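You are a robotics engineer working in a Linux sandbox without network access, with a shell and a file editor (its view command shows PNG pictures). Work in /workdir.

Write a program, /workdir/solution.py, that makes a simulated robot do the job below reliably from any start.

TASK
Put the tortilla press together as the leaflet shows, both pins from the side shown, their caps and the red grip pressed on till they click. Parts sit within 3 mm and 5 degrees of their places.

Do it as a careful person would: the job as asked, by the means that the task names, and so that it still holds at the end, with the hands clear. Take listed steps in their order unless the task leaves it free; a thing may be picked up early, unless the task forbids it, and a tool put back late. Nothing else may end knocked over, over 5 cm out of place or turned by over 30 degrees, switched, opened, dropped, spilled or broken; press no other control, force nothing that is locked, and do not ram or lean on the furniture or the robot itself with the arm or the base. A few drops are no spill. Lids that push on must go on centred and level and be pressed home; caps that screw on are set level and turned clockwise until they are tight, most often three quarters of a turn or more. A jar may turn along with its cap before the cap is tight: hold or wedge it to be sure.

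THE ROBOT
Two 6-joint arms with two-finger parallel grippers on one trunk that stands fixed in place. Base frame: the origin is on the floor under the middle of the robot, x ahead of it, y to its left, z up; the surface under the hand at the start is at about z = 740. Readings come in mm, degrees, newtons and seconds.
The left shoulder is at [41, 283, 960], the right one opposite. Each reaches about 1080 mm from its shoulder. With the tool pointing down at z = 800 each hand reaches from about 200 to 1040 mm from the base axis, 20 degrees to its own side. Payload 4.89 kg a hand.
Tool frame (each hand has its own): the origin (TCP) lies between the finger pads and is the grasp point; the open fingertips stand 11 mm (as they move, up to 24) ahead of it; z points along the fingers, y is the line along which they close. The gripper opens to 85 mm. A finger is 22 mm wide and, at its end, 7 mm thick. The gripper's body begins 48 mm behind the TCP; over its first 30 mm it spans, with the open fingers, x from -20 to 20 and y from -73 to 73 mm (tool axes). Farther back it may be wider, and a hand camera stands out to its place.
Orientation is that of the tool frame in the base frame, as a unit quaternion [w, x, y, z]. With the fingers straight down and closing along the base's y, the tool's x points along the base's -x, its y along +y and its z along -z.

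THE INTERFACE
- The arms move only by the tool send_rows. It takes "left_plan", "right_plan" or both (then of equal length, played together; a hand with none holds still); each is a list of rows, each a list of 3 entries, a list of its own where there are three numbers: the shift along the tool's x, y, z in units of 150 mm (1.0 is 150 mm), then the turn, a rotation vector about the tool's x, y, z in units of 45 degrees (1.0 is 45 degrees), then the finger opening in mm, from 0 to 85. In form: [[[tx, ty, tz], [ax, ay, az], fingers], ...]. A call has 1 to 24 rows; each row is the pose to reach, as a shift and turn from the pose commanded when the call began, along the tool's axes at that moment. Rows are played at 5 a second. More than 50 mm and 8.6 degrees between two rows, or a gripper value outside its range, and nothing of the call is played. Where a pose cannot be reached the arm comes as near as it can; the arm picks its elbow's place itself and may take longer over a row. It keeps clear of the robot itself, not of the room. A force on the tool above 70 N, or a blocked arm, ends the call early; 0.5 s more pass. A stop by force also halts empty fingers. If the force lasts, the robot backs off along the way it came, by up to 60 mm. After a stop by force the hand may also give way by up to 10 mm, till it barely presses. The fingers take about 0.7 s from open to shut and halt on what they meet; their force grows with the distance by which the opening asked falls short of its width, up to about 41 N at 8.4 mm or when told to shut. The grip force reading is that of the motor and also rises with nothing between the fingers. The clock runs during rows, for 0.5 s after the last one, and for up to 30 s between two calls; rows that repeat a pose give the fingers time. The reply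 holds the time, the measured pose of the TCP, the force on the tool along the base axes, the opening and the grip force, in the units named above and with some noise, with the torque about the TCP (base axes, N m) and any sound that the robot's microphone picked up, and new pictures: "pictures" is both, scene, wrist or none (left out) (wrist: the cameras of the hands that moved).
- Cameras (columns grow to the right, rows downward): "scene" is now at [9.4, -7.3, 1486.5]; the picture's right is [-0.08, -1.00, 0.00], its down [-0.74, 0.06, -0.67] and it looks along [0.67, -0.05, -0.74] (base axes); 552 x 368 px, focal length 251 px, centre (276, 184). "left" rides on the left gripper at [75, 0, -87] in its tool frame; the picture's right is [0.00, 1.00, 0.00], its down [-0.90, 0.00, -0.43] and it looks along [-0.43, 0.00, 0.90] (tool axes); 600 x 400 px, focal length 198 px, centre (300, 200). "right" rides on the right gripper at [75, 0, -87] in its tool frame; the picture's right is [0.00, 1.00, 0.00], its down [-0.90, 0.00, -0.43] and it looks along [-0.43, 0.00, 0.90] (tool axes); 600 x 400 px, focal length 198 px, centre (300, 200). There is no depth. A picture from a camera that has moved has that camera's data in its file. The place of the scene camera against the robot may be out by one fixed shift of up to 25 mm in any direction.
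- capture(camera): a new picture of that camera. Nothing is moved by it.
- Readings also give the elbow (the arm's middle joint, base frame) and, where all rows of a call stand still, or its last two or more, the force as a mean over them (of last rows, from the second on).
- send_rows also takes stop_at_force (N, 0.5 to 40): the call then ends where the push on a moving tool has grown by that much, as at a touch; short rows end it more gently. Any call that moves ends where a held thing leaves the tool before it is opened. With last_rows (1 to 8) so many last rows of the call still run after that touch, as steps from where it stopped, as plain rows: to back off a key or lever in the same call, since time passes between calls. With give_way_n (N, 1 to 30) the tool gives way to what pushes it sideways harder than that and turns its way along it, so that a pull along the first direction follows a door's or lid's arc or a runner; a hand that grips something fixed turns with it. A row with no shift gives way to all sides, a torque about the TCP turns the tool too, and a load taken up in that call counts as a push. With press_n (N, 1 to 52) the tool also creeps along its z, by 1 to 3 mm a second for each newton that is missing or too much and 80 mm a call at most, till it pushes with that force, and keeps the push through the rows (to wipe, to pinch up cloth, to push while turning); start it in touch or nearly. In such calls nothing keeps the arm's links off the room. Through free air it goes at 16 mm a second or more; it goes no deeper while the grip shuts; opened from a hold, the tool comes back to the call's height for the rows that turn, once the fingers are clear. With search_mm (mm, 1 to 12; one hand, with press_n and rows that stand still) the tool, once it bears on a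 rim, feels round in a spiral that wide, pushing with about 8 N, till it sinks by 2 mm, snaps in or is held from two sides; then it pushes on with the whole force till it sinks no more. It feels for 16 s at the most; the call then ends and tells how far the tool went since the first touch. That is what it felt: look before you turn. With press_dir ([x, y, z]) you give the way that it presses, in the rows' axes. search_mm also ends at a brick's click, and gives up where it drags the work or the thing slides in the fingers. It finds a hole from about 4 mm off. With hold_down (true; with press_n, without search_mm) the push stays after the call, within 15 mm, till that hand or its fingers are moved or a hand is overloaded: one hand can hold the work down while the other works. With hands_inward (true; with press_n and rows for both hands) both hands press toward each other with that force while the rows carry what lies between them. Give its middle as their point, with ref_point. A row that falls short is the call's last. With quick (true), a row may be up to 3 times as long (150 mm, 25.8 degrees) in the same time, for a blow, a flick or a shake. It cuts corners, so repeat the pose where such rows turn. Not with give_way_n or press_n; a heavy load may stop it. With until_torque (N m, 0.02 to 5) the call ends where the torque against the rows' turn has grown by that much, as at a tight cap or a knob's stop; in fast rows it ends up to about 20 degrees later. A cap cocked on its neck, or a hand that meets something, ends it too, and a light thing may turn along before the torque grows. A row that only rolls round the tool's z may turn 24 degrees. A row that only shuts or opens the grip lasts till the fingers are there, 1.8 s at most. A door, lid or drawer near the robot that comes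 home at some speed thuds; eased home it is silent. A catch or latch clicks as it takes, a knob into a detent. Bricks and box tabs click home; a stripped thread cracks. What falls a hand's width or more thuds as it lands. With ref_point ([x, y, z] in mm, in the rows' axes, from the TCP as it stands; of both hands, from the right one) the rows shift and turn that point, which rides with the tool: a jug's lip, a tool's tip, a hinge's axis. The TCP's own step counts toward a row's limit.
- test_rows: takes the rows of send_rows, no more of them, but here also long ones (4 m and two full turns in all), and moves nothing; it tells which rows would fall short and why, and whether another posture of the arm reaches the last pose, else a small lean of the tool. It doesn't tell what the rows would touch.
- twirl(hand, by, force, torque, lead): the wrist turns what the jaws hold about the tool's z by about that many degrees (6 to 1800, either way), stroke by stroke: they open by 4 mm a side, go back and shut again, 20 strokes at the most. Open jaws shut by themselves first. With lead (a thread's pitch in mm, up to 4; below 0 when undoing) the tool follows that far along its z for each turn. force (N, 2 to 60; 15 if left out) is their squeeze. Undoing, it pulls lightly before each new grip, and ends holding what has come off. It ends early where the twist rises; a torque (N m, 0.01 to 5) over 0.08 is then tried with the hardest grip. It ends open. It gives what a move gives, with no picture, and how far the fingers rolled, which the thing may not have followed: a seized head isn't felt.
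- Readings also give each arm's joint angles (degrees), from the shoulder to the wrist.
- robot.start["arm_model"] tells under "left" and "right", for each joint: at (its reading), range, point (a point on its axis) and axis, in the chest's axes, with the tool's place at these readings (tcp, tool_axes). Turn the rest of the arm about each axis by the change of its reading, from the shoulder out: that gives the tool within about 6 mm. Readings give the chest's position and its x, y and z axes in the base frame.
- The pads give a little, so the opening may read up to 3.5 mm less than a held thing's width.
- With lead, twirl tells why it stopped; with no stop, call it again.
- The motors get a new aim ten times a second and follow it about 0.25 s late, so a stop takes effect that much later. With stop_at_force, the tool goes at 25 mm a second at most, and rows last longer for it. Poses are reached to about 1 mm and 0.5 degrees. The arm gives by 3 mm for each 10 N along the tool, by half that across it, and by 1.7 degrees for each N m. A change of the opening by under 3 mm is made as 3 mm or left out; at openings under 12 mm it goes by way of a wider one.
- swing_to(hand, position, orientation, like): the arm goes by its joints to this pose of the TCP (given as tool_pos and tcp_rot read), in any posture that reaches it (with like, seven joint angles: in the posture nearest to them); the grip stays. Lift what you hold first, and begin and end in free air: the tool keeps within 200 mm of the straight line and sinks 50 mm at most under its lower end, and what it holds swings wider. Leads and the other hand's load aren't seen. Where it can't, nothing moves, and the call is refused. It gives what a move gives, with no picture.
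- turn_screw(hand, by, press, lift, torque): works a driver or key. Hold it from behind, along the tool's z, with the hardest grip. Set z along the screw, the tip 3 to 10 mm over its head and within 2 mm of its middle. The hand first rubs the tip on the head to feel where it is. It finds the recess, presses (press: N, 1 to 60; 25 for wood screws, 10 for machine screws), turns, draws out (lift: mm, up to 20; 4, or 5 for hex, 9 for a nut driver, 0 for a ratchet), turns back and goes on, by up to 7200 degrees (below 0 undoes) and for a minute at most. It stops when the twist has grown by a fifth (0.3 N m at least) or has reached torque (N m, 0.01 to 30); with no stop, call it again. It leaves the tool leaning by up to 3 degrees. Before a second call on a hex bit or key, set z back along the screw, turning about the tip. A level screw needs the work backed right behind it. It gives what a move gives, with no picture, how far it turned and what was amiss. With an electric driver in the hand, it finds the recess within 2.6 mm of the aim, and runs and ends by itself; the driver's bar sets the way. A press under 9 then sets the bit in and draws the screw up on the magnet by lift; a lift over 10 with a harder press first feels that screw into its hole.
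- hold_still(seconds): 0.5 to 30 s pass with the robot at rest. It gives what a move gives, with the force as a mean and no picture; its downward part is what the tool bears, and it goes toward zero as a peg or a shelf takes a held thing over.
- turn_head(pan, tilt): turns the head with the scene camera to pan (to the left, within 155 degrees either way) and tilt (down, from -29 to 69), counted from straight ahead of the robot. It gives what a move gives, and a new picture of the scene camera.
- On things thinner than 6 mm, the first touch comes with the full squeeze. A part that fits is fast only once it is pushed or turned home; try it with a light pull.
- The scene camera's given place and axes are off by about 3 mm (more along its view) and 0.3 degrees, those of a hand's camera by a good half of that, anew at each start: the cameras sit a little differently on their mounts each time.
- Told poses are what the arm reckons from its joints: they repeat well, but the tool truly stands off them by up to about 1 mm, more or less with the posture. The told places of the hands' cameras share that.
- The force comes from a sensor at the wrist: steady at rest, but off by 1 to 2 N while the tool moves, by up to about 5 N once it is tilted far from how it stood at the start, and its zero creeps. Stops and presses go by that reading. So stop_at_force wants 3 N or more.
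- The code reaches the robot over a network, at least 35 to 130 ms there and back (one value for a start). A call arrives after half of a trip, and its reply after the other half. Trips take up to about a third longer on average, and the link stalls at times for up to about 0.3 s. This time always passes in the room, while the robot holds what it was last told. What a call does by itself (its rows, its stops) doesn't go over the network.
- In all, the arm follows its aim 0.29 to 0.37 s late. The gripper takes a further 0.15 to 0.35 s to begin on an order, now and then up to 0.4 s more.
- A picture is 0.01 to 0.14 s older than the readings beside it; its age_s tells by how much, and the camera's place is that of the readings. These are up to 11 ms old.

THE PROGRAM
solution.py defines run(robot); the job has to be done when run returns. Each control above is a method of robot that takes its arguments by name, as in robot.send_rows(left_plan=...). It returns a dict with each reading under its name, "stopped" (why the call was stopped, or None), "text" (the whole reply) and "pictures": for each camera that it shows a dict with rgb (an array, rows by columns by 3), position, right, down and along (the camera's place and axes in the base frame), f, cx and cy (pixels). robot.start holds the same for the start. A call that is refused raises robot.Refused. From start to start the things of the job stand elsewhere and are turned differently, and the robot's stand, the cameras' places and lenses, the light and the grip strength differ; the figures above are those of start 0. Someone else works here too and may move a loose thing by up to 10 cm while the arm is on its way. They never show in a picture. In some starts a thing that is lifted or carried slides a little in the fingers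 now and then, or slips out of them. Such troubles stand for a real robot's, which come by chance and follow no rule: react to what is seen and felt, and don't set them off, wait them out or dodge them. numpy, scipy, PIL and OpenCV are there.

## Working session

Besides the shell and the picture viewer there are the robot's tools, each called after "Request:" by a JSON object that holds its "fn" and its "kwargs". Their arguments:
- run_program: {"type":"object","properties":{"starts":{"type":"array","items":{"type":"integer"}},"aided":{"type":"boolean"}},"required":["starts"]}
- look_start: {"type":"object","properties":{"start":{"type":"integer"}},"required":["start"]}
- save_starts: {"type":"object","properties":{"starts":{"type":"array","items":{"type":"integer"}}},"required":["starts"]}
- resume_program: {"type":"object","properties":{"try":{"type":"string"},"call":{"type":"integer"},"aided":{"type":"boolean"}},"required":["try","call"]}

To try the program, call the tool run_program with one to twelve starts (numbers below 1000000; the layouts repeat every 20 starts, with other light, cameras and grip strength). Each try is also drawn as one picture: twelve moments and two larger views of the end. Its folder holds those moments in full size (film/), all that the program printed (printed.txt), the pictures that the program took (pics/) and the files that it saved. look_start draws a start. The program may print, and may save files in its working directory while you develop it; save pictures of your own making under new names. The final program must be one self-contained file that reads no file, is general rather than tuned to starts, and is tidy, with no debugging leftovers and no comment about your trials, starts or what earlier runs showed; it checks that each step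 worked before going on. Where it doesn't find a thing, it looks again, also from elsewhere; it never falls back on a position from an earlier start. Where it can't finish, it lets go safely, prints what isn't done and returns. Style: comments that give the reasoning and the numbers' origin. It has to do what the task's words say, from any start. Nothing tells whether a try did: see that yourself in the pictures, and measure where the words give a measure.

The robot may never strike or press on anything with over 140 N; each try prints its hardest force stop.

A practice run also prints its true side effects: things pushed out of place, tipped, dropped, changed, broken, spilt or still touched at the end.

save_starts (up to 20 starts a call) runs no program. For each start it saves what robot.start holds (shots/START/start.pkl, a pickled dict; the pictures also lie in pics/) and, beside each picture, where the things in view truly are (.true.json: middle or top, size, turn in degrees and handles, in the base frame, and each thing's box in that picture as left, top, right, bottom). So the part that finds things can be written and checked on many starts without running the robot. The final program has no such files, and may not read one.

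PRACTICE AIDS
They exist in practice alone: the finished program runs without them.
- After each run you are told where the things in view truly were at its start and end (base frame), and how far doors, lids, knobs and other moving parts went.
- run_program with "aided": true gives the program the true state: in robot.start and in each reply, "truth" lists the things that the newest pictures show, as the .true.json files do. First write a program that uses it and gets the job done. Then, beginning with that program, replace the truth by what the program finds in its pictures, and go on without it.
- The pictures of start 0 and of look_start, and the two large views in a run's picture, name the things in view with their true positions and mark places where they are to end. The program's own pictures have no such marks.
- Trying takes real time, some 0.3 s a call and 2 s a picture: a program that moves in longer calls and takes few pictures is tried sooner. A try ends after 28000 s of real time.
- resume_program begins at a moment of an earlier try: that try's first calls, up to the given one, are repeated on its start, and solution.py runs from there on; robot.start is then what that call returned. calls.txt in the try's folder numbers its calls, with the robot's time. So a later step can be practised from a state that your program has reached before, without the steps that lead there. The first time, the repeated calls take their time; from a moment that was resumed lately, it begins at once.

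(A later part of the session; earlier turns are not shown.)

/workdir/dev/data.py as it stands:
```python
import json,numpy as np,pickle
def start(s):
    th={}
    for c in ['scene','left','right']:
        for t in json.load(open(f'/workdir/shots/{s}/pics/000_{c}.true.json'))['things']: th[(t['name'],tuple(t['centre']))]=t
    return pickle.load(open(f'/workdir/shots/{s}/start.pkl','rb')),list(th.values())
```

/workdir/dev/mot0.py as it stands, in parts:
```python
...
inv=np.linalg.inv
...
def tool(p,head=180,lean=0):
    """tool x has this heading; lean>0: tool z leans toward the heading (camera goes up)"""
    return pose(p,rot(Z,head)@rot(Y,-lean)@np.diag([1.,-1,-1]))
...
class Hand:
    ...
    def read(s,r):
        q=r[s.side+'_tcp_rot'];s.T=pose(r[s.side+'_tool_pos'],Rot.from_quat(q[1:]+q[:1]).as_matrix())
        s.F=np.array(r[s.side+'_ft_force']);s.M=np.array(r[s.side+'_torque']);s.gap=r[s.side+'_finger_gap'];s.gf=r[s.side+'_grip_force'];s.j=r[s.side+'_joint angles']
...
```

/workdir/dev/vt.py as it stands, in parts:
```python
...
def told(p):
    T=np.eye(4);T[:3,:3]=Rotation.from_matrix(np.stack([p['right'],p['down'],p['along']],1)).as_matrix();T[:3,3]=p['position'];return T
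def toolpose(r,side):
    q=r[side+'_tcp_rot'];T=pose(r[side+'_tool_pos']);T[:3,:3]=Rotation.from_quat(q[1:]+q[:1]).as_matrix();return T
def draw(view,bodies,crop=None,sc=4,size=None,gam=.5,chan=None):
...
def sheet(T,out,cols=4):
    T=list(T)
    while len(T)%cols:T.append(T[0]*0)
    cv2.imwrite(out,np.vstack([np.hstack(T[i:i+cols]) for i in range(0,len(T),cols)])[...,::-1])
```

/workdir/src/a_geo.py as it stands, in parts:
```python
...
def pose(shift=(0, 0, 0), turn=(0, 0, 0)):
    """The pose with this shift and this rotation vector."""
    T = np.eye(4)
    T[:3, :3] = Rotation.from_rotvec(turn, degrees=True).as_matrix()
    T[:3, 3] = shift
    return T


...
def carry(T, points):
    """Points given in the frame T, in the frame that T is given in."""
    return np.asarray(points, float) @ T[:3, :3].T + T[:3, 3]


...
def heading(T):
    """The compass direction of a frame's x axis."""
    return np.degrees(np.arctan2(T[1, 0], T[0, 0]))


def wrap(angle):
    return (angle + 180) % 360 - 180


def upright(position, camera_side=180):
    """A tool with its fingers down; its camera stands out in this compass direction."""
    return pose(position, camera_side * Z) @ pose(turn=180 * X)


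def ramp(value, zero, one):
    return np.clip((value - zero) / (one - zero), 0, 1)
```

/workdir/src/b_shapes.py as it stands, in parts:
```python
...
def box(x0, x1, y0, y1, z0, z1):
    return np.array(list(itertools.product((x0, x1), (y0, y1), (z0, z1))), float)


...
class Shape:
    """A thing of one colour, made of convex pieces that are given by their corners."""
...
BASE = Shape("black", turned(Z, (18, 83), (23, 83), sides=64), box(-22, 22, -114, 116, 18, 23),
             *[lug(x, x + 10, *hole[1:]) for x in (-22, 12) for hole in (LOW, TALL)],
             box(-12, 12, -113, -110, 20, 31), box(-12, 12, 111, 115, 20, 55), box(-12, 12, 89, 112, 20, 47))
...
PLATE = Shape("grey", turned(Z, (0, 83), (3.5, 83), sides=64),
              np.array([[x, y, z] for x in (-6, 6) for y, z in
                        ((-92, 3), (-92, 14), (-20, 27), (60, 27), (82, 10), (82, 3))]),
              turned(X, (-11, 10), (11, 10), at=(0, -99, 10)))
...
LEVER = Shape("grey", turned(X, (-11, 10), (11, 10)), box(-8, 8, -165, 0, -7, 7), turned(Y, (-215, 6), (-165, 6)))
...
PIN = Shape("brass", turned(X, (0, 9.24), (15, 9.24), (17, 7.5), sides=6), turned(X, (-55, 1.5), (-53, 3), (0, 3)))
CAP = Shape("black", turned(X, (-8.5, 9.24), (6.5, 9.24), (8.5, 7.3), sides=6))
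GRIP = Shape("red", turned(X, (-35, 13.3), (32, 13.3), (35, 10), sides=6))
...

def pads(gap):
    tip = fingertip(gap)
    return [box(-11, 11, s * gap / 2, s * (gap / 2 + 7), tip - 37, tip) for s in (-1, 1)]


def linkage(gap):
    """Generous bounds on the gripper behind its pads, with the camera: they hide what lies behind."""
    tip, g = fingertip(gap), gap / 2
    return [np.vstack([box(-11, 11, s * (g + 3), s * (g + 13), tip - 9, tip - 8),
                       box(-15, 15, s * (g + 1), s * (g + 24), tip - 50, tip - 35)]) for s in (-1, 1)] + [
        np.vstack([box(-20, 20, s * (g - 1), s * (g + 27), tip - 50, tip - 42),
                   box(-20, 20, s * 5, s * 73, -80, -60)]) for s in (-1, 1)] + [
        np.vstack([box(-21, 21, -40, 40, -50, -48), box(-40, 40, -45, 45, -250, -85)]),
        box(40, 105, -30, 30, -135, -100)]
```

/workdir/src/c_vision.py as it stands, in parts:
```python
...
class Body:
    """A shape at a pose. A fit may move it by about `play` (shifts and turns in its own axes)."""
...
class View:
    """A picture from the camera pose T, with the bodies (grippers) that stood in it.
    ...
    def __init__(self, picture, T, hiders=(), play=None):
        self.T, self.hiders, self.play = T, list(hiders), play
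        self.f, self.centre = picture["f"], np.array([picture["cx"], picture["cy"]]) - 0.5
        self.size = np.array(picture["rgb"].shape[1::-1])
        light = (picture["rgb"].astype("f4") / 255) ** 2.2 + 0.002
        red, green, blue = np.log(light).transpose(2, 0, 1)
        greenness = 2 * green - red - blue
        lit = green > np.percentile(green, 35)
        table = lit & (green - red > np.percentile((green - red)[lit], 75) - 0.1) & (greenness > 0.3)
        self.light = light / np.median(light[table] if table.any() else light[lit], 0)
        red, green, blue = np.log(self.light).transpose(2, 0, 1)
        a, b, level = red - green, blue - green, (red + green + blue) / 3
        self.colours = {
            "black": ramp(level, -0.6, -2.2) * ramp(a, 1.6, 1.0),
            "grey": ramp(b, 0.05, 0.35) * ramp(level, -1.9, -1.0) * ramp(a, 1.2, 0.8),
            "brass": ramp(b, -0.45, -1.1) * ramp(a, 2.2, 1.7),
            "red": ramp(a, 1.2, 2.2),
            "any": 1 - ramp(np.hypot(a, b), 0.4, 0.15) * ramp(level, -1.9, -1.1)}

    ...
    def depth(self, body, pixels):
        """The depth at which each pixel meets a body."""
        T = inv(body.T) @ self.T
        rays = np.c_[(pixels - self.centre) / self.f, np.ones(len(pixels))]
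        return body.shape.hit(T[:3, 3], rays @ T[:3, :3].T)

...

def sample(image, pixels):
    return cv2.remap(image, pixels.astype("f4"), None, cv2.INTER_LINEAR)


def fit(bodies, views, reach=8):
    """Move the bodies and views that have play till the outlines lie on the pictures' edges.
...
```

View /workdir/tmp/a.png

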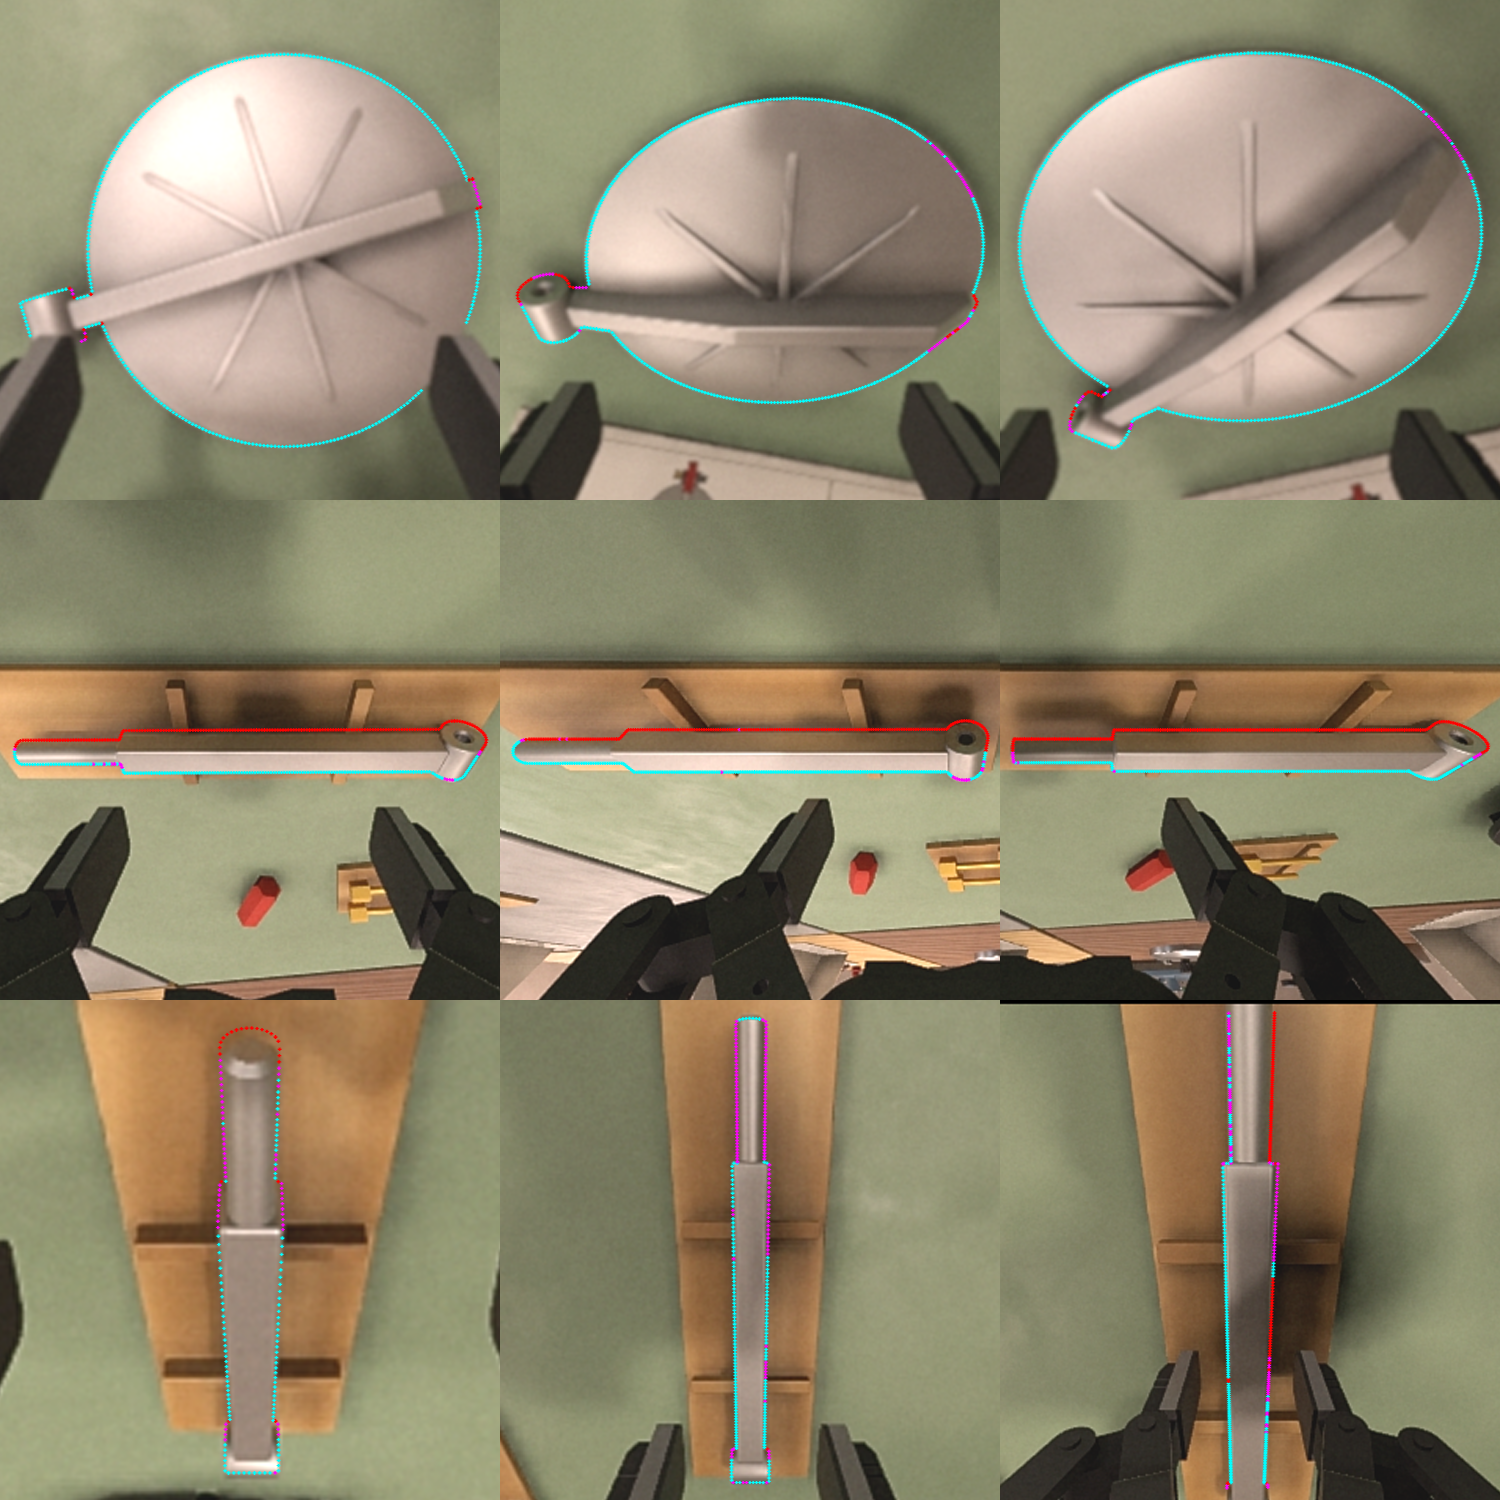

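View /workdir/tmp/b.png

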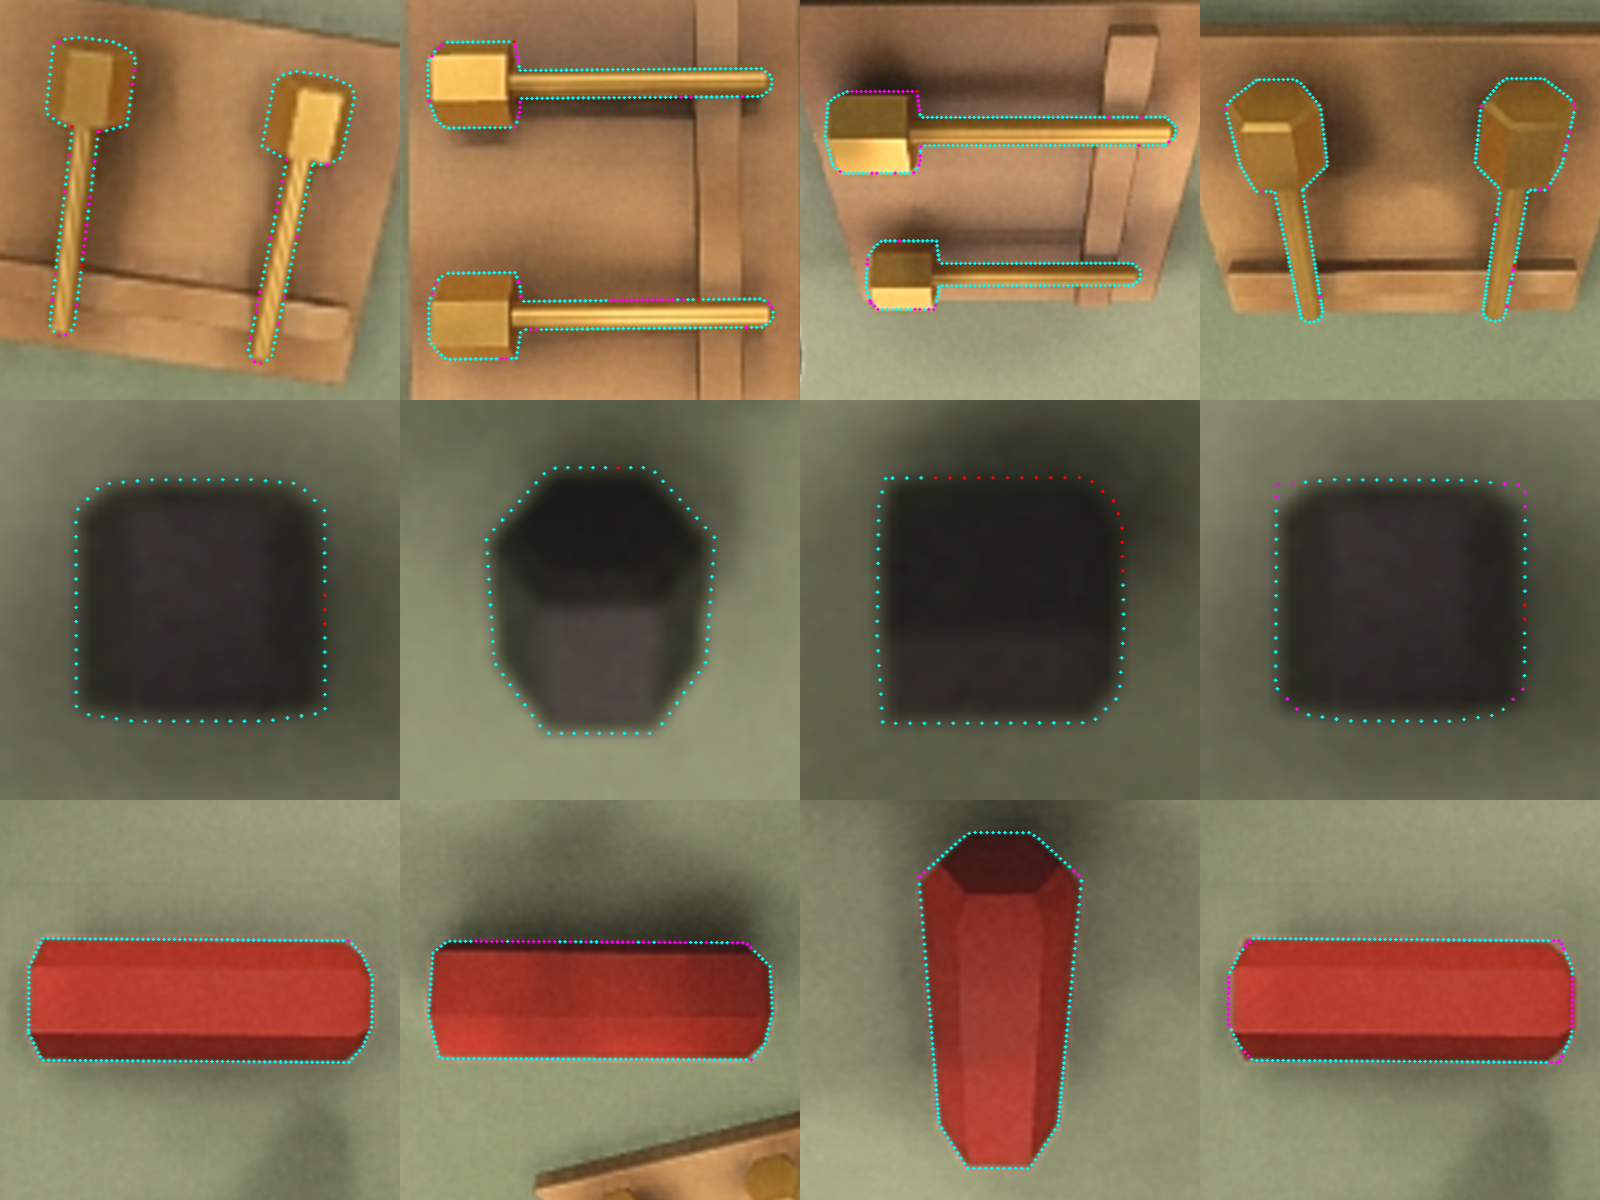

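```bash
cd /workdir; python - <<'E'
import cv2,numpy as np
a=cv2.imread('runs/011_start0/film/11_251s.png');b=cv2.imread('runs/011_start0/film/08_203s.png');c=cv2.imread('runs/011_start0/film/02_122s.png');print(a.shape)
h,w=a.shape[:2]
f=lambda im,x0,y0:cv2.resize((255*(im[int(h*y0):int(h*(y0+.45)),int(w*x0):int(w*(x0+.3))]/255)**.6).astype('u1'),(540,540),interpolation=cv2.INTER_CUBIC)
cv2.imwrite('tmp/a.png',np.hstack([f(a,.33,.1),f(b,.28,.12),f(c,.2,.25)]))
E
cat > tmp/clr.py <<'E'
exec(open('dev/vt.py').read())
def pts(g):
    P=np.vstack(pads(g)+linkage(g));return P
for s in range(20):
    st,th=start(s);E=[t for t in th if 'leaf' in t['name']]
    if not E: print(s,'no leaflet');continue
    E=E[0];TE=pose([*E['centre'][:2],740],E['yaw']*Z)
    out=[]
    def clr(T,g):
        Q=np.vstack([ (1-k)*pc[:,None]+k*pc[None] for pc in pads(g)+linkage(g) for k in(0,.25,.5)][0:0]+[((1-k)*pc[:,None]+k*pc[None]).reshape(-1,3) for pc in pads(g)+linkage(g) for k in(.25,.5)])
        q=carry(inv(TE)@T,Q);d=np.maximum(np.abs(q[:,0])-210,((-96-q[:,1])*np.cos(np.radians(27))+q[:,2]*np.sin(np.radians(27))));return d.min()
    for t in th:
        T=pose(t['centre'],t['yaw']*Z);n=t['name']
        if n=='hinge pin': out.append('pin %.0f'%clr(T@upright([31,0,18],180),32))
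        if n=='pin cap': out.append('cap %.0f'%clr(T@upright([4,0,18],0),32))
        if n=='press plate': out.append('plate %.0f %.0f'%tuple(clr(T@upright([0,13,18],h),40) for h in(90,270)))
        if n=='press base': out.append('base')
    print(s,[o for o in out if o!='base'])
E
python tmp/clr.py
```

```text
(400, 640, 3)
0 ['plate 97 97', 'pin 295', 'pin 298', 'cap 257', 'cap 60']
1 ['plate 149 130', 'pin 287', 'pin 298', 'cap 229', 'cap 78']
2 ['plate 128 156', 'pin 234', 'pin 194', 'cap 247', 'cap 163']
3 no leaflet
4 ['plate 255 229', 'pin 318', 'pin 315', 'cap 27', 'cap 167']
5 no leaflet
6 ['plate 124 124', 'pin 192', 'pin 170', 'cap 187', 'cap 66']
7 ['plate 81 108', 'pin 141', 'pin 143', 'cap 92', 'cap 60']
8 ['plate 176 176', 'pin 108', 'pin 87', 'cap 37', 'cap 16']
9 no leaflet
10 ['plate 136 142', 'pin 217', 'pin 232', 'cap 166', 'cap 19']
11 ['plate 112 112', 'pin 156', 'pin 159', 'cap 212', 'cap 26']
12 no leaflet
13 no leaflet
14 ['plate 247 222', 'pin 84', 'pin 96', 'cap 228', 'cap 127']
15 no leaflet
16 ['plate 148 121', 'pin 255', 'pin 219', 'cap 147', 'cap 250']
17 ['plate 178 178', 'pin 264', 'pin 281', 'cap 90', 'cap 74']
18 no leaflet
19 ['plate 246 252', 'pin 149', 'pin 158', 'cap 163', 'cap 172']
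```

View /workdir/tmp/a.png

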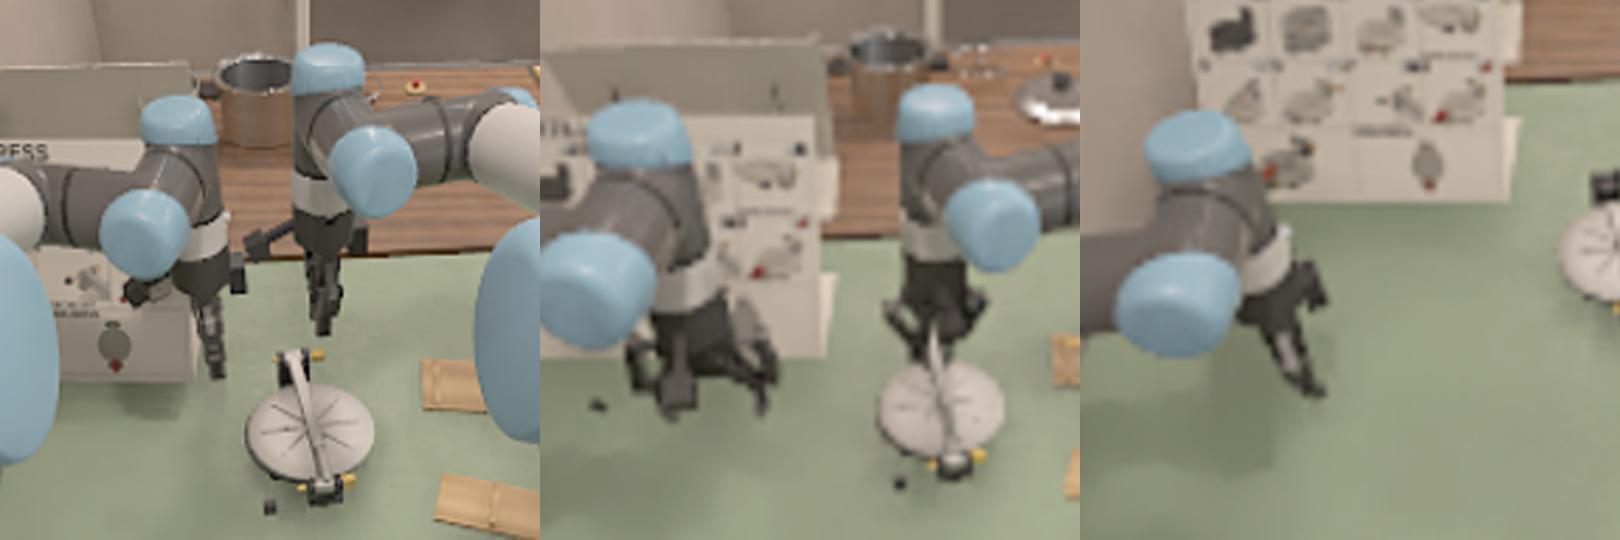

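```bash
cd /workdir; python - <<'E'
s=open('src/c_vision.py').read()
s=s.replace('"black": ramp(level, -0.6, -2.2) * ramp(a, 1.6, 1.0),','"black": ramp(level, -0.4, -3.0) * ramp(a, 1.6, 1.0),')
s=s.replace('''

def sample(image, pixels):''','''
    def chart(self, colour, xs, ys, z, hiders=()):
        """How far each cell of a level grid has this colour; nan where the cell doesn't show."""
        coarse = np.mgrid[0:self.size[1] + 1:4, 0:self.size[0] + 1:4][::-1].transpose(1, 2, 0)
        hidden = np.any([np.isfinite(self.depth(b, coarse.reshape(-1, 2))) for b in [*self.hiders, *hiders]], 0)
        cells = np.stack(np.meshgrid(xs, ys, [z], indexing="ij"), -1)[:, :, 0]
        pixels = np.clip(self.pixels(carry(inv(self.T), cells)), -9, 9999)
        shows = ((pixels > 0) & (pixels < self.size - 1)).all(-1)
        shows &= sample(hidden.reshape(coarse.shape[:2]).astype("f4"), pixels / 4) < 0.2
        return np.where(shows, sample(self.colours[colour], pixels), np.nan)

    def search(self, shape, rest, around, radius, hiders=()):
        """Where a shape, lying as in the pose `rest` but for a turn and a shift, may be: [(score, pose)].

        The score is the share of its colour within its outline less that in a band round it. Paper in
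        the band counts against it too, which rules out the parts that are printed on the leaflet.
        """
        corners = carry(rest, np.vstack(shape.pieces))
        middle = np.r_[(corners.max(0) + corners.min(0))[:2] / 2, np.median(corners[:, 2])]
        span, eye = norm(corners - middle, axis=1).max(), self.T[:3, 3]
        spot = np.r_[around[:2], middle[2]]
        cell = max(span / 50, 0.8 * norm(spot - eye) / self.f)
        half, band = int(1.2 * span / cell) + 8, np.ones((7, 7))
        grid = cell * np.arange(-int(radius / cell) - half, int(radius / cell) + half + 1)
        own, paper = (np.nan_to_num(self.chart(c, spot[0] + grid, spot[1] + grid, spot[2], hiders))
                      for c in (shape.colour, "grey"))
        poses, scores = [], []
        for turn in np.linspace(0, 360, int(np.clip(0.8 * span, 24, 90)), endpoint=False):
            poses.append(pose(spot, turn * Z) @ pose(-middle) @ rest)
            inside = np.zeros((2 * half + 1,) * 2, "u1")
            for piece in shape.pieces:
                rays = carry(poses[-1], piece) - eye
                shadow = (eye + rays * (spot[2] - eye[2]) / np.minimum(rays[:, 2:], -20) - spot)[:, 1::-1]
                cv2.fillConvexPoly(inside, cv2.convexHull(np.int32(np.rint(shadow / cell + half))), 1)
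            ring = cv2.dilate(inside, band) - inside
            inside, ring = (m.astype("f4") / max(m.sum(), 1) for m in (inside, ring))
            scores.append(cv2.matchTemplate(own, inside - ring, cv2.TM_CCORR))
            if shape.colour != "grey":
                scores[-1] -= cv2.matchTemplate(paper, ring, cv2.TM_CCORR) / 2
        best, turns = np.max(scores, 0), np.argmax(scores, 0)
        peaks = np.argwhere((best > 0.15) & (best == ndimage.maximum_filter(best, int(1.5 * span / cell))))
        found = [(best[i, j], pose((grid[i + half], grid[j + half], 0)) @ poses[turns[i, j]]) for i, j in peaks]
        return sorted(found, key=lambda f: -f[0])[:4]


def sample(image, pixels):''')
open('src/c_vision.py','w').write(s)
s=open('src/b_shapes.py').read()
s=s.replace("return [box(-11, 11, s * gap / 2, s * (gap / 2 + 7), tip - 37, tip) for s in (-1, 1)]","return [box(-11, near, s * gap / 2, s * (gap / 2 + 7.5), tip - 37, tip) for s in (-1, 1)]").replace("def pads(gap):","def pads(gap, near=11):")
s=s.replace("box(40, 105, -30, 30, -135, -100)]","box(40, 100, -25, 25, -135, -100)]")
open('src/b_shapes.py','w').write(s)
E
cat > tmp/t4.py <<'E'
exec(open('dev/vt.py').read())
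import time
PARTS={'press base':(BASE,0,[0,1,34]),'press plate':(PLATE,0,[0,-13,13]),'press lever':(LEVER,22,[0,-102.5,0]),'hinge pin':(PIN,15,[-19,0,0]),'pin cap':(CAP,8,[0,0,0]),'lever grip':(GRIP,11.5,[0,0,0])}
for s in range(20):
    st,th=start(s);out=[];t0=time.time()
    for n,(sh,z,c0) in PARTS.items():
        side='left' if n in('press plate','pin cap') else 'right'
        p=st['pictures'][side];tool=toolpose(st,side)
        v=View(p,told(p),[Body(Shape('black',*pads(85),*linkage(85)),tool)])
        f=v.search(sh,pose([0,0,740+z]),[tool[0,3]+50,tool[1,3]*.8],380)
        o=[]
        for sc,T in f[:3]:
            c=carry(T,c0);t=min([t for t in th if t['name']==n],key=lambda t:norm(c-t['centre']),default=None)
            d=norm(c-t['centre']) if t else 999
            o.append('%.2f'%sc+('(%d,%d)'%(d,wrap(heading(T)-t['yaw'])) if d<25 else 'X'))
        out.append(n.split()[-1]+' '+' '.join(o))
    print(s,' | '.join(out),round(time.time()-t0,1))
E
python tmp/t4.py
```

```text
Traceback (most recent call last):
  File "/workdir/tmp/t4.py", line 10, in <module>
    f=v.search(sh,pose([0,0,740+z]),[tool[0,3]+50,tool[1,3]*.8],380)
  File "c_vision", line 130, in search
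cv2.error: OpenCV(4.12.0) /io/opencv/modules/imgproc/src/templmatch.cpp:1168: error: (-215:Assertion failed) (depth == CV_8U || depth == CV_32F) && type == _templ.type() && _img.dims() <= 2 in function 'matchTemplate'
```

```bash
cd /workdir; sed -i 's/(m.astype("f4") \/ max(m.sum(), 1) for m in (inside, ring))/(np.float32(m \/ max(m.sum(), 1)) for m in (inside, ring))/' src/c_vision.py; python tmp/t4.py
```

```text
0 base 0.62(6,-173) | plate 0.87(2,1) 0.35X 0.35X | lever 0.66(3,-1) 0.41X 0.35X | pin 0.50(1,0) 0.46(0,0) 0.30X | cap 0.52(1,156) 0.45X 0.44(4,25) | grip 0.77(3,1) 2.2
1 base 0.59(7,6) | plate 0.94(2,-1) 0.44X 0.40X | lever 0.67(7,-2) 0.25X | pin 0.45(2,2) 0.44(4,2) 0.34X | cap 0.64(2,13) 0.60(2,172) 0.47X | grip 0.77(3,175) 2.1
2 base 0.57(2,2) | plate 0.91(0,2) 0.38X 0.36X | lever 0.63(3,2) 0.26X 0.23X | pin 0.43(2,4) 0.40(1,4) 0.36X | cap 0.69(0,8) 0.69(1,-2) 0.48X | grip 0.69(4,-1) 1.7
3 base 0.59X | plate 0.84(2,0) 0.39X 0.38X | lever 0.58(1,1) 0.45X 0.41X | pin 0.41(4,-15) 0.35X | cap 0.47(4,-13) 0.35X 0.33X | grip 0.85(1,-180) 2.0
4 base 0.64(4,179) | plate 0.93(0,2) 0.48X | lever 0.68(3,1) 0.28X 0.25X | pin 0.47(2,3) 0.46(3,3) 0.31X | cap 0.60(0,-178) 0.43X 0.42X | grip 0.71(4,178) 1.7
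5 base 0.61(6,-177) | plate 0.91(2,-3) 0.30X 0.29X | lever 0.67(5,1) 0.39X 0.28X | pin 0.54(4,-6) 0.39X | cap 0.64(3,-24) 0.60(2,165) 0.37X | grip 0.82(2,0) 1.7
6 base 0.58(12,9) | plate 0.92(1,2) 0.45X 0.38X | lever 0.45X 0.41X 0.37X | pin 0.43(4,2) 0.42(6,2) 0.37X | cap 0.62(1,89) 0.62(0,104) 0.40X | grip 0.79(4,-179) 2.0
7 base 0.47(23,-12) | plate 0.90(1,-1) 0.47X 0.46X | lever 0.58(2,1) 0.25X 0.22X | pin 0.45(1,3) 0.44(4,-9) | cap 0.54(3,-79) 0.54(4,145) 0.39X | grip 0.73(2,179) 2.0
8 base 0.65(5,4) | plate 0.81(11,-47) 0.45X 0.41X | lever 0.68(1,-1) 0.40X 0.25X | pin 0.47(4,0) 0.45(2,0) 0.30X | cap 0.58(2,-6) 0.55(1,-82) 0.47X | grip 0.77(1,0) 1.7
9 base 0.58(6,3) | plate 0.89(2,-2) 0.32X 0.31X | lever 0.63(4,-2) 0.23X | pin 0.50(6,2) 0.48(4,2) 0.36X | cap 0.65(4,162) 0.40(9,162) 0.35X | grip 0.75(2,-2) 2.0
10 base 0.24X | plate 0.86(3,0) 0.44X 0.34X | lever 0.60(1,-1) 0.25X 0.20X | pin 0.48(5,-5) 0.46(5,6) 0.36X | cap 0.51(4,177) 0.45X 0.41X | grip 0.75(4,0) 2.0
11 base 0.58(2,179) 0.18X 0.16X | plate 0.90(3,-3) 0.38X 0.37X | lever 0.61(3,-1) 0.43X 0.40X | pin 0.39(3,2) 0.39(4,2) 0.35X | cap 0.63(5,159) 0.46(6,176) 0.37X | grip 0.83(5,179) 1.6
12 base 0.58(4,5) | plate 0.92(4,0) 0.52X | lever 0.68(4,2) 0.37X 0.30X | pin 0.45(0,-5) 0.44(2,7) | cap 0.67(5,-12) 0.48X 0.36X | grip 0.75(0,3) 2.0
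13 base 0.56(2,0) | plate 0.91(1,3) 0.38X 0.37X | lever 0.66(3,0) 0.44X 0.26X | pin 0.55(2,2) 0.49(2,2) 0.39X | cap 0.64(0,-14) 0.57(1,169) 0.47X | grip 0.76(2,-1) 2.0
14 base 0.64(3,4) | plate 0.89(2,1) 0.45X 0.41X | lever 0.66(1,2) 0.38X 0.23X | pin 0.53(0,-1) 0.52(0,-1) 0.34X | cap 0.56(2,-8) 0.49(3,7) 0.48X | grip 0.75(4,0) 1.6
15 base 0.66(5,-180) | plate 0.89(3,1) 0.31X 0.29X | lever 0.67(1,-1) 0.23X 0.23X | pin 0.42(4,0) 0.35(6,12) 0.33X | cap 0.60(2,-165) 0.48(0,163) 0.48X | grip 0.80(0,-179) 2.1
16 base 0.60(9,5) | plate 0.90(1,1) 0.47X 0.39X | lever 0.59(2,1) 0.44X 0.42X | pin 0.44(3,3) 0.37X 0.37(3,3) | cap 0.63(1,-9) 0.53(1,-84) 0.35X | grip 0.80(3,177) 2.0
17 base 0.58(1,6) 0.16X | plate 0.90(1,3) 0.46X 0.42X | lever 0.67(3,1) 0.40X 0.28X | pin 0.54(1,1) 0.45(1,1) 0.36X | cap 0.66(0,26) 0.62(0,33) 0.44X | grip 0.76(3,-178) 2.0
18 base 0.62(5,6) | plate 0.89(4,-1) 0.40X 0.31X | lever 0.63(0,-1) 0.33X 0.25X | pin 0.57(1,0) 0.45(2,0) 0.36X | cap 0.61(7,-21) 0.55(7,-152) 0.39X | grip 0.76(2,4) 2.0
19 base 0.60(4,8) | plate 0.92(2,-3) 0.42X 0.41X | lever 0.63(5,1) 0.46X 0.43X | pin 0.52(5,-3) 0.44(5,-3) 0.38X | cap 0.52(1,-80) 0.52(2,-174) 0.49X | grip 0.78(4,0) 1.8
```

```bash
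cd /workdir; python - <<'E'
s=open('src/c_vision.py').read()
s=s.replace('''        own, paper = (np.nan_to_num(self.chart(c, spot[0] + grid, spot[1] + grid, spot[2], hiders))
                      for c in (shape.colour, "grey"))''','''        own, paper = (np.nan_to_num(self.chart(c, spot[0] + grid, spot[1] + grid, spot[2], hiders), nan=0.5)
                      for c in (shape.colour, "grey"))''')
open('src/c_vision.py','w').write(s)
E
cat > tmp/t4.py <<'E'
exec(open('dev/vt.py').read())
import time
PARTS={'press base':(BASE,0,[0,1,34]),'press plate':(PLATE,0,[0,-13,13]),'press lever':(LEVER,22,[0,-102.5,0]),'hinge pin':(PIN,15,[-19,0,0]),'pin cap':(CAP,8,[0,0,0]),'lever grip':(GRIP,11.5,[0,0,0])}
TT=[]
for s in range(20):
    st,th=start(s);out=[];t0=time.time()
    for n,(sh,z,c0) in PARTS.items():
        side='left' if n in('press plate','pin cap') else 'right'
        p=st['pictures'][side];tool=toolpose(st,side)
        v=View(p,told(p),[Body(Shape('black',*pads(85),*linkage(85)),tool)])
        f=v.search(sh,pose([0,0,740+z]),[tool[0,3]+50,tool[1,3]*.8],380)
        o=[]
        for sc,T in f[:3]:
            b=Body(sh,T,[8,8,2,.5,.5,10]);fit([b],[v],6);T=b.T
            c=carry(T,c0);t=min([t for t in th if t['name']==n],key=lambda t:norm(c-t['centre']),default=None)
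            d=norm(c-t['centre']) if t else 999
            o.append('%.2f/%.2f'%(sc,b.match)+('(%d,%d)'%(d,wrap(heading(T)-t['yaw'])) if d<25 else 'X'))
            if d>=25 and sc+b.match>.8: TT.append(draw(v,[b],size=200));cv2.putText(TT[-1],f'{s} {n[-5:]}',(3,15),0,.5,(255,255,0),1)
        out.append(n.split()[-1]+' '+' '.join(o))
    print(s,' | '.join(out),round(time.time()-t0,1))
sheet(TT[:40],'tmp/a.png',8)
E
python tmp/t4.py
```

```text
0 base 0.45/0.62(2,-173) | plate 0.87/0.92(2,0) 0.35/0.25X 0.28/0.16X | lever 0.66/0.52(4,-1) 0.34/0.38X 0.32/0.29X | pin 0.50/0.49(2,0) 0.46/0.68(4,-2) 0.30/0.18X | cap 0.52/0.78(1,160) 0.42/0.39X 0.30/0.32X | grip 0.77/0.98(3,0) 2.3
1 base 0.44/0.38(4,55) | plate 0.94/0.92(2,0) 0.40/0.18X 0.33/0.13X | lever 0.67/0.35(5,-2) 0.24/0.13X 0.21/0.00X | pin 0.45/0.76(2,-1) 0.44/0.54(2,0) 0.34/0.23X | cap 0.64/0.98(1,4) 0.60/0.98(3,175) 0.36/0.34X | grip 0.69/0.94(5,179) 2.3
2 base 0.57/0.95(2,0) | plate 0.89/0.93(3,0) 0.38/0.11X 0.26/0.25X | lever 0.63/0.41(4,1) 0.26/0.15X 0.22/0.46X | pin 0.43/0.82(5,0) 0.36/0.43X 0.34/0.36X | cap 0.69/0.98(0,3) 0.69/0.99(1,-1) 0.48/0.36X | grip 0.69/0.99(4,0) 2.0
3 base 0.43/0.12X | plate 0.84/0.85(4,2) 0.38/0.19X 0.23/0.21X | lever 0.58/0.41(2,0) 0.41/0.34X 0.21/0.00X | pin 0.34/0.26X 0.30/0.28(5,-18) | cap 0.47/0.95(3,-10) 0.35/0.49X 0.26/0.56X | grip 0.85/0.97(2,-179) 2.2
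4 base 0.58/0.69(2,179) | plate 0.93/0.90(4,1) 0.39/0.20X 0.23/0.02X | lever 0.68/0.46(3,1) 0.28/0.27X 0.25/0.13X | pin 0.47/0.53(1,-1) 0.46/0.69(0,2) 0.31/0.22X | cap 0.60/0.96(0,-178) 0.43/0.41X 0.42/0.51X | grip 0.71/0.95(4,-179) 1.9
5 base 0.61/0.67(2,-179) | plate 0.91/0.87(3,-5) 0.29/0.28X 0.27/0.15X | lever 0.67/0.47(1,0) 0.39/0.37X 0.24/0.34X | pin 0.45/0.85(2,0) 0.31/0.21X | cap 0.64/0.81(2,-21) 0.60/0.93(2,170) 0.37/0.45X | grip 0.82/0.98(2,0) 1.9
6 base 0.50/0.54(13,0) 0.16/0.13X | plate 0.92/0.91(1,0) 0.32/0.12X 0.31/0.14X | lever 0.42/0.34X 0.37/0.34X 0.22/0.46X | pin 0.43/0.78(4,0) 0.42/0.74(5,0) 0.37/0.36X | cap 0.62/0.77(1,91) 0.62/0.73(1,101) 0.40/0.42X | grip 0.79/0.95(3,-179) 2.3
7 base 0.36/0.18X | plate 0.90/0.87(3,0) 0.40/0.30X 0.30/0.13X | lever 0.58/0.41(2,-1) 0.22/0.13X 0.21/0.00X | pin 0.45/0.50(2,0) 0.44/0.48(3,-2) | cap 0.54/0.40(1,-79) 0.49/0.99(3,-2) 0.39/0.40X | grip 0.73/0.99(2,-179) 2.3
8 base 0.65/0.90(1,0) | plate 0.81/0.92(5,0) 0.36/0.24X 0.32/0.18X | lever 0.68/0.48(2,0) 0.37/0.38X 0.25/0.11X | pin 0.47/0.48(4,-2) 0.45/0.82(3,0) 0.30/0.24X | cap 0.58/0.98(1,-2) 0.55/0.76(1,-82) 0.43/0.50X | grip 0.77/0.95(1,0) 1.9
9 base 0.58/0.82(4,0) | plate 0.89/0.91(3,0) 0.31/0.15X 0.30/0.20X | lever 0.63/0.33(3,-2) 0.22/0.16X 0.21/0.00X | pin 0.50/0.62(3,2) 0.48/0.67(3,0) 0.36/0.25X | cap 0.65/0.93(5,165) 0.35/0.54X 0.31/0.34X | grip 0.68/0.98(1,0) 2.3
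10 base 0.20/0.38X | plate 0.86/0.86(5,3) 0.34/0.20X 0.33/0.25X | lever 0.60/0.35(4,-2) 0.21/0.00X 0.20/0.00X | pin 0.47/0.72(5,-1) 0.46/0.51(5,2) 0.36/0.28X | cap 0.51/0.98(4,179) 0.41/0.47X 0.31/0.37X | grip 0.75/0.97(4,0) 2.3
11 base 0.58/0.61(2,-179) | plate 0.90/0.88(5,-3) 0.38/0.22X 0.28/0.13X | lever 0.61/0.52(3,0) 0.39/0.35X 0.39/0.34X | pin 0.39/0.64(2,0) 0.39/0.64(7,-2) 0.35/0.23X | cap 0.63/0.73(6,163) 0.46/0.99(6,177) 0.37/0.27X | grip 0.83/0.97(5,-179) 1.9
12 base 0.58/0.84(0,0) | plate 0.92/0.93(4,0) 0.44/0.21X 0.23/0.08X | lever 0.68/0.47(3,0) 0.29/0.29X 0.23/0.07X | pin 0.45/0.81(1,-1) 0.44/0.69(1,0) | cap 0.67/0.96(4,-4) 0.48/0.38X 0.36/0.54X | grip 0.75/0.98(1,0) 2.3
13 base 0.56/0.79(1,0) | plate 0.91/0.92(4,1) 0.38/0.22X 0.32/0.13X | lever 0.60/0.28(2,-2) 0.38/0.37X 0.23/0.14X | pin 0.55/0.79(1,-1) 0.49/0.61(2,0) 0.39/0.24X | cap 0.64/0.95(0,-11) 0.57/0.98(1,173) 0.47/0.42X | grip 0.76/0.99(1,0) 2.3
14 base 0.57/0.91(1,0) | plate 0.89/0.91(4,0) 0.36/0.19X 0.31/0.18X | lever 0.66/0.63(7,0) 0.37/0.57X 0.23/0.13X | pin 0.53/0.65(1,0) 0.52/0.61(1,0) 0.34/0.28X | cap 0.56/0.98(1,-3) 0.49/0.99(2,5) 0.48/0.32X | grip 0.75/0.99(4,0) 1.9
15 base 0.58/0.56(3,179) | plate 0.89/0.91(5,0) 0.23/0.14X 0.20/0.00X | lever 0.67/0.45(4,0) 0.23/0.10X 0.21/0.00X | pin 0.42/0.69(0,0) 0.35/0.67(1,1) 0.33/0.21X | cap 0.60/0.95(2,-168) 0.48/0.86(1,167) 0.39/0.42X | grip 0.80/0.96(1,-179) 2.1
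16 base 0.60/0.75(4,0) | plate 0.90/0.93(3,0) 0.32/0.33X 0.31/0.15X | lever 0.55/0.46(6,0) 0.41/0.25X 0.40/0.26X | pin 0.44/0.63(2,1) 0.37/0.26X 0.37/0.53(2,1) | cap 0.63/0.99(1,-2) 0.53/0.65(1,-84) 0.35/0.43X | grip 0.80/0.94(2,-179) 2.2
17 base 0.58/0.85(3,0) | plate 0.83/0.91(2,0) 0.42/0.15X 0.32/0.11X | lever 0.67/0.51(2,0) 0.40/0.35X 0.20/0.00X | pin 0.54/0.78(1,0) 0.45/0.66(1,1) 0.36/0.24X | cap 0.66/0.76(1,17) 0.62/0.67(1,23) 0.42/0.35X | grip 0.76/0.99(3,-179) 2.2
18 base 0.62/0.83(1,0) | plate 0.89/0.88(6,0) 0.40/0.17X 0.23/0.02X | lever 0.63/0.45(1,0) 0.33/0.31X 0.24/0.08X | pin 0.57/0.83(0,0) 0.45/0.79(1,0) 0.36/0.22X | cap 0.61/0.83(5,-18) 0.55/0.69(6,-155) 0.38/0.54X | grip 0.76/0.98(2,0) 2.2
19 base 0.60/0.81(5,0) | plate 0.92/0.89(4,0) 0.32/0.20X 0.25/0.26X | lever 0.63/0.53(5,0) 0.42/0.34X 0.40/0.32X | pin 0.52/0.75(3,-2) 0.44/0.58(4,1) 0.38/0.31X | cap 0.52/0.49(1,-79) 0.52/0.98(2,-176) 0.49/0.40X | grip 0.78/0.98(5,0) 2.0
```

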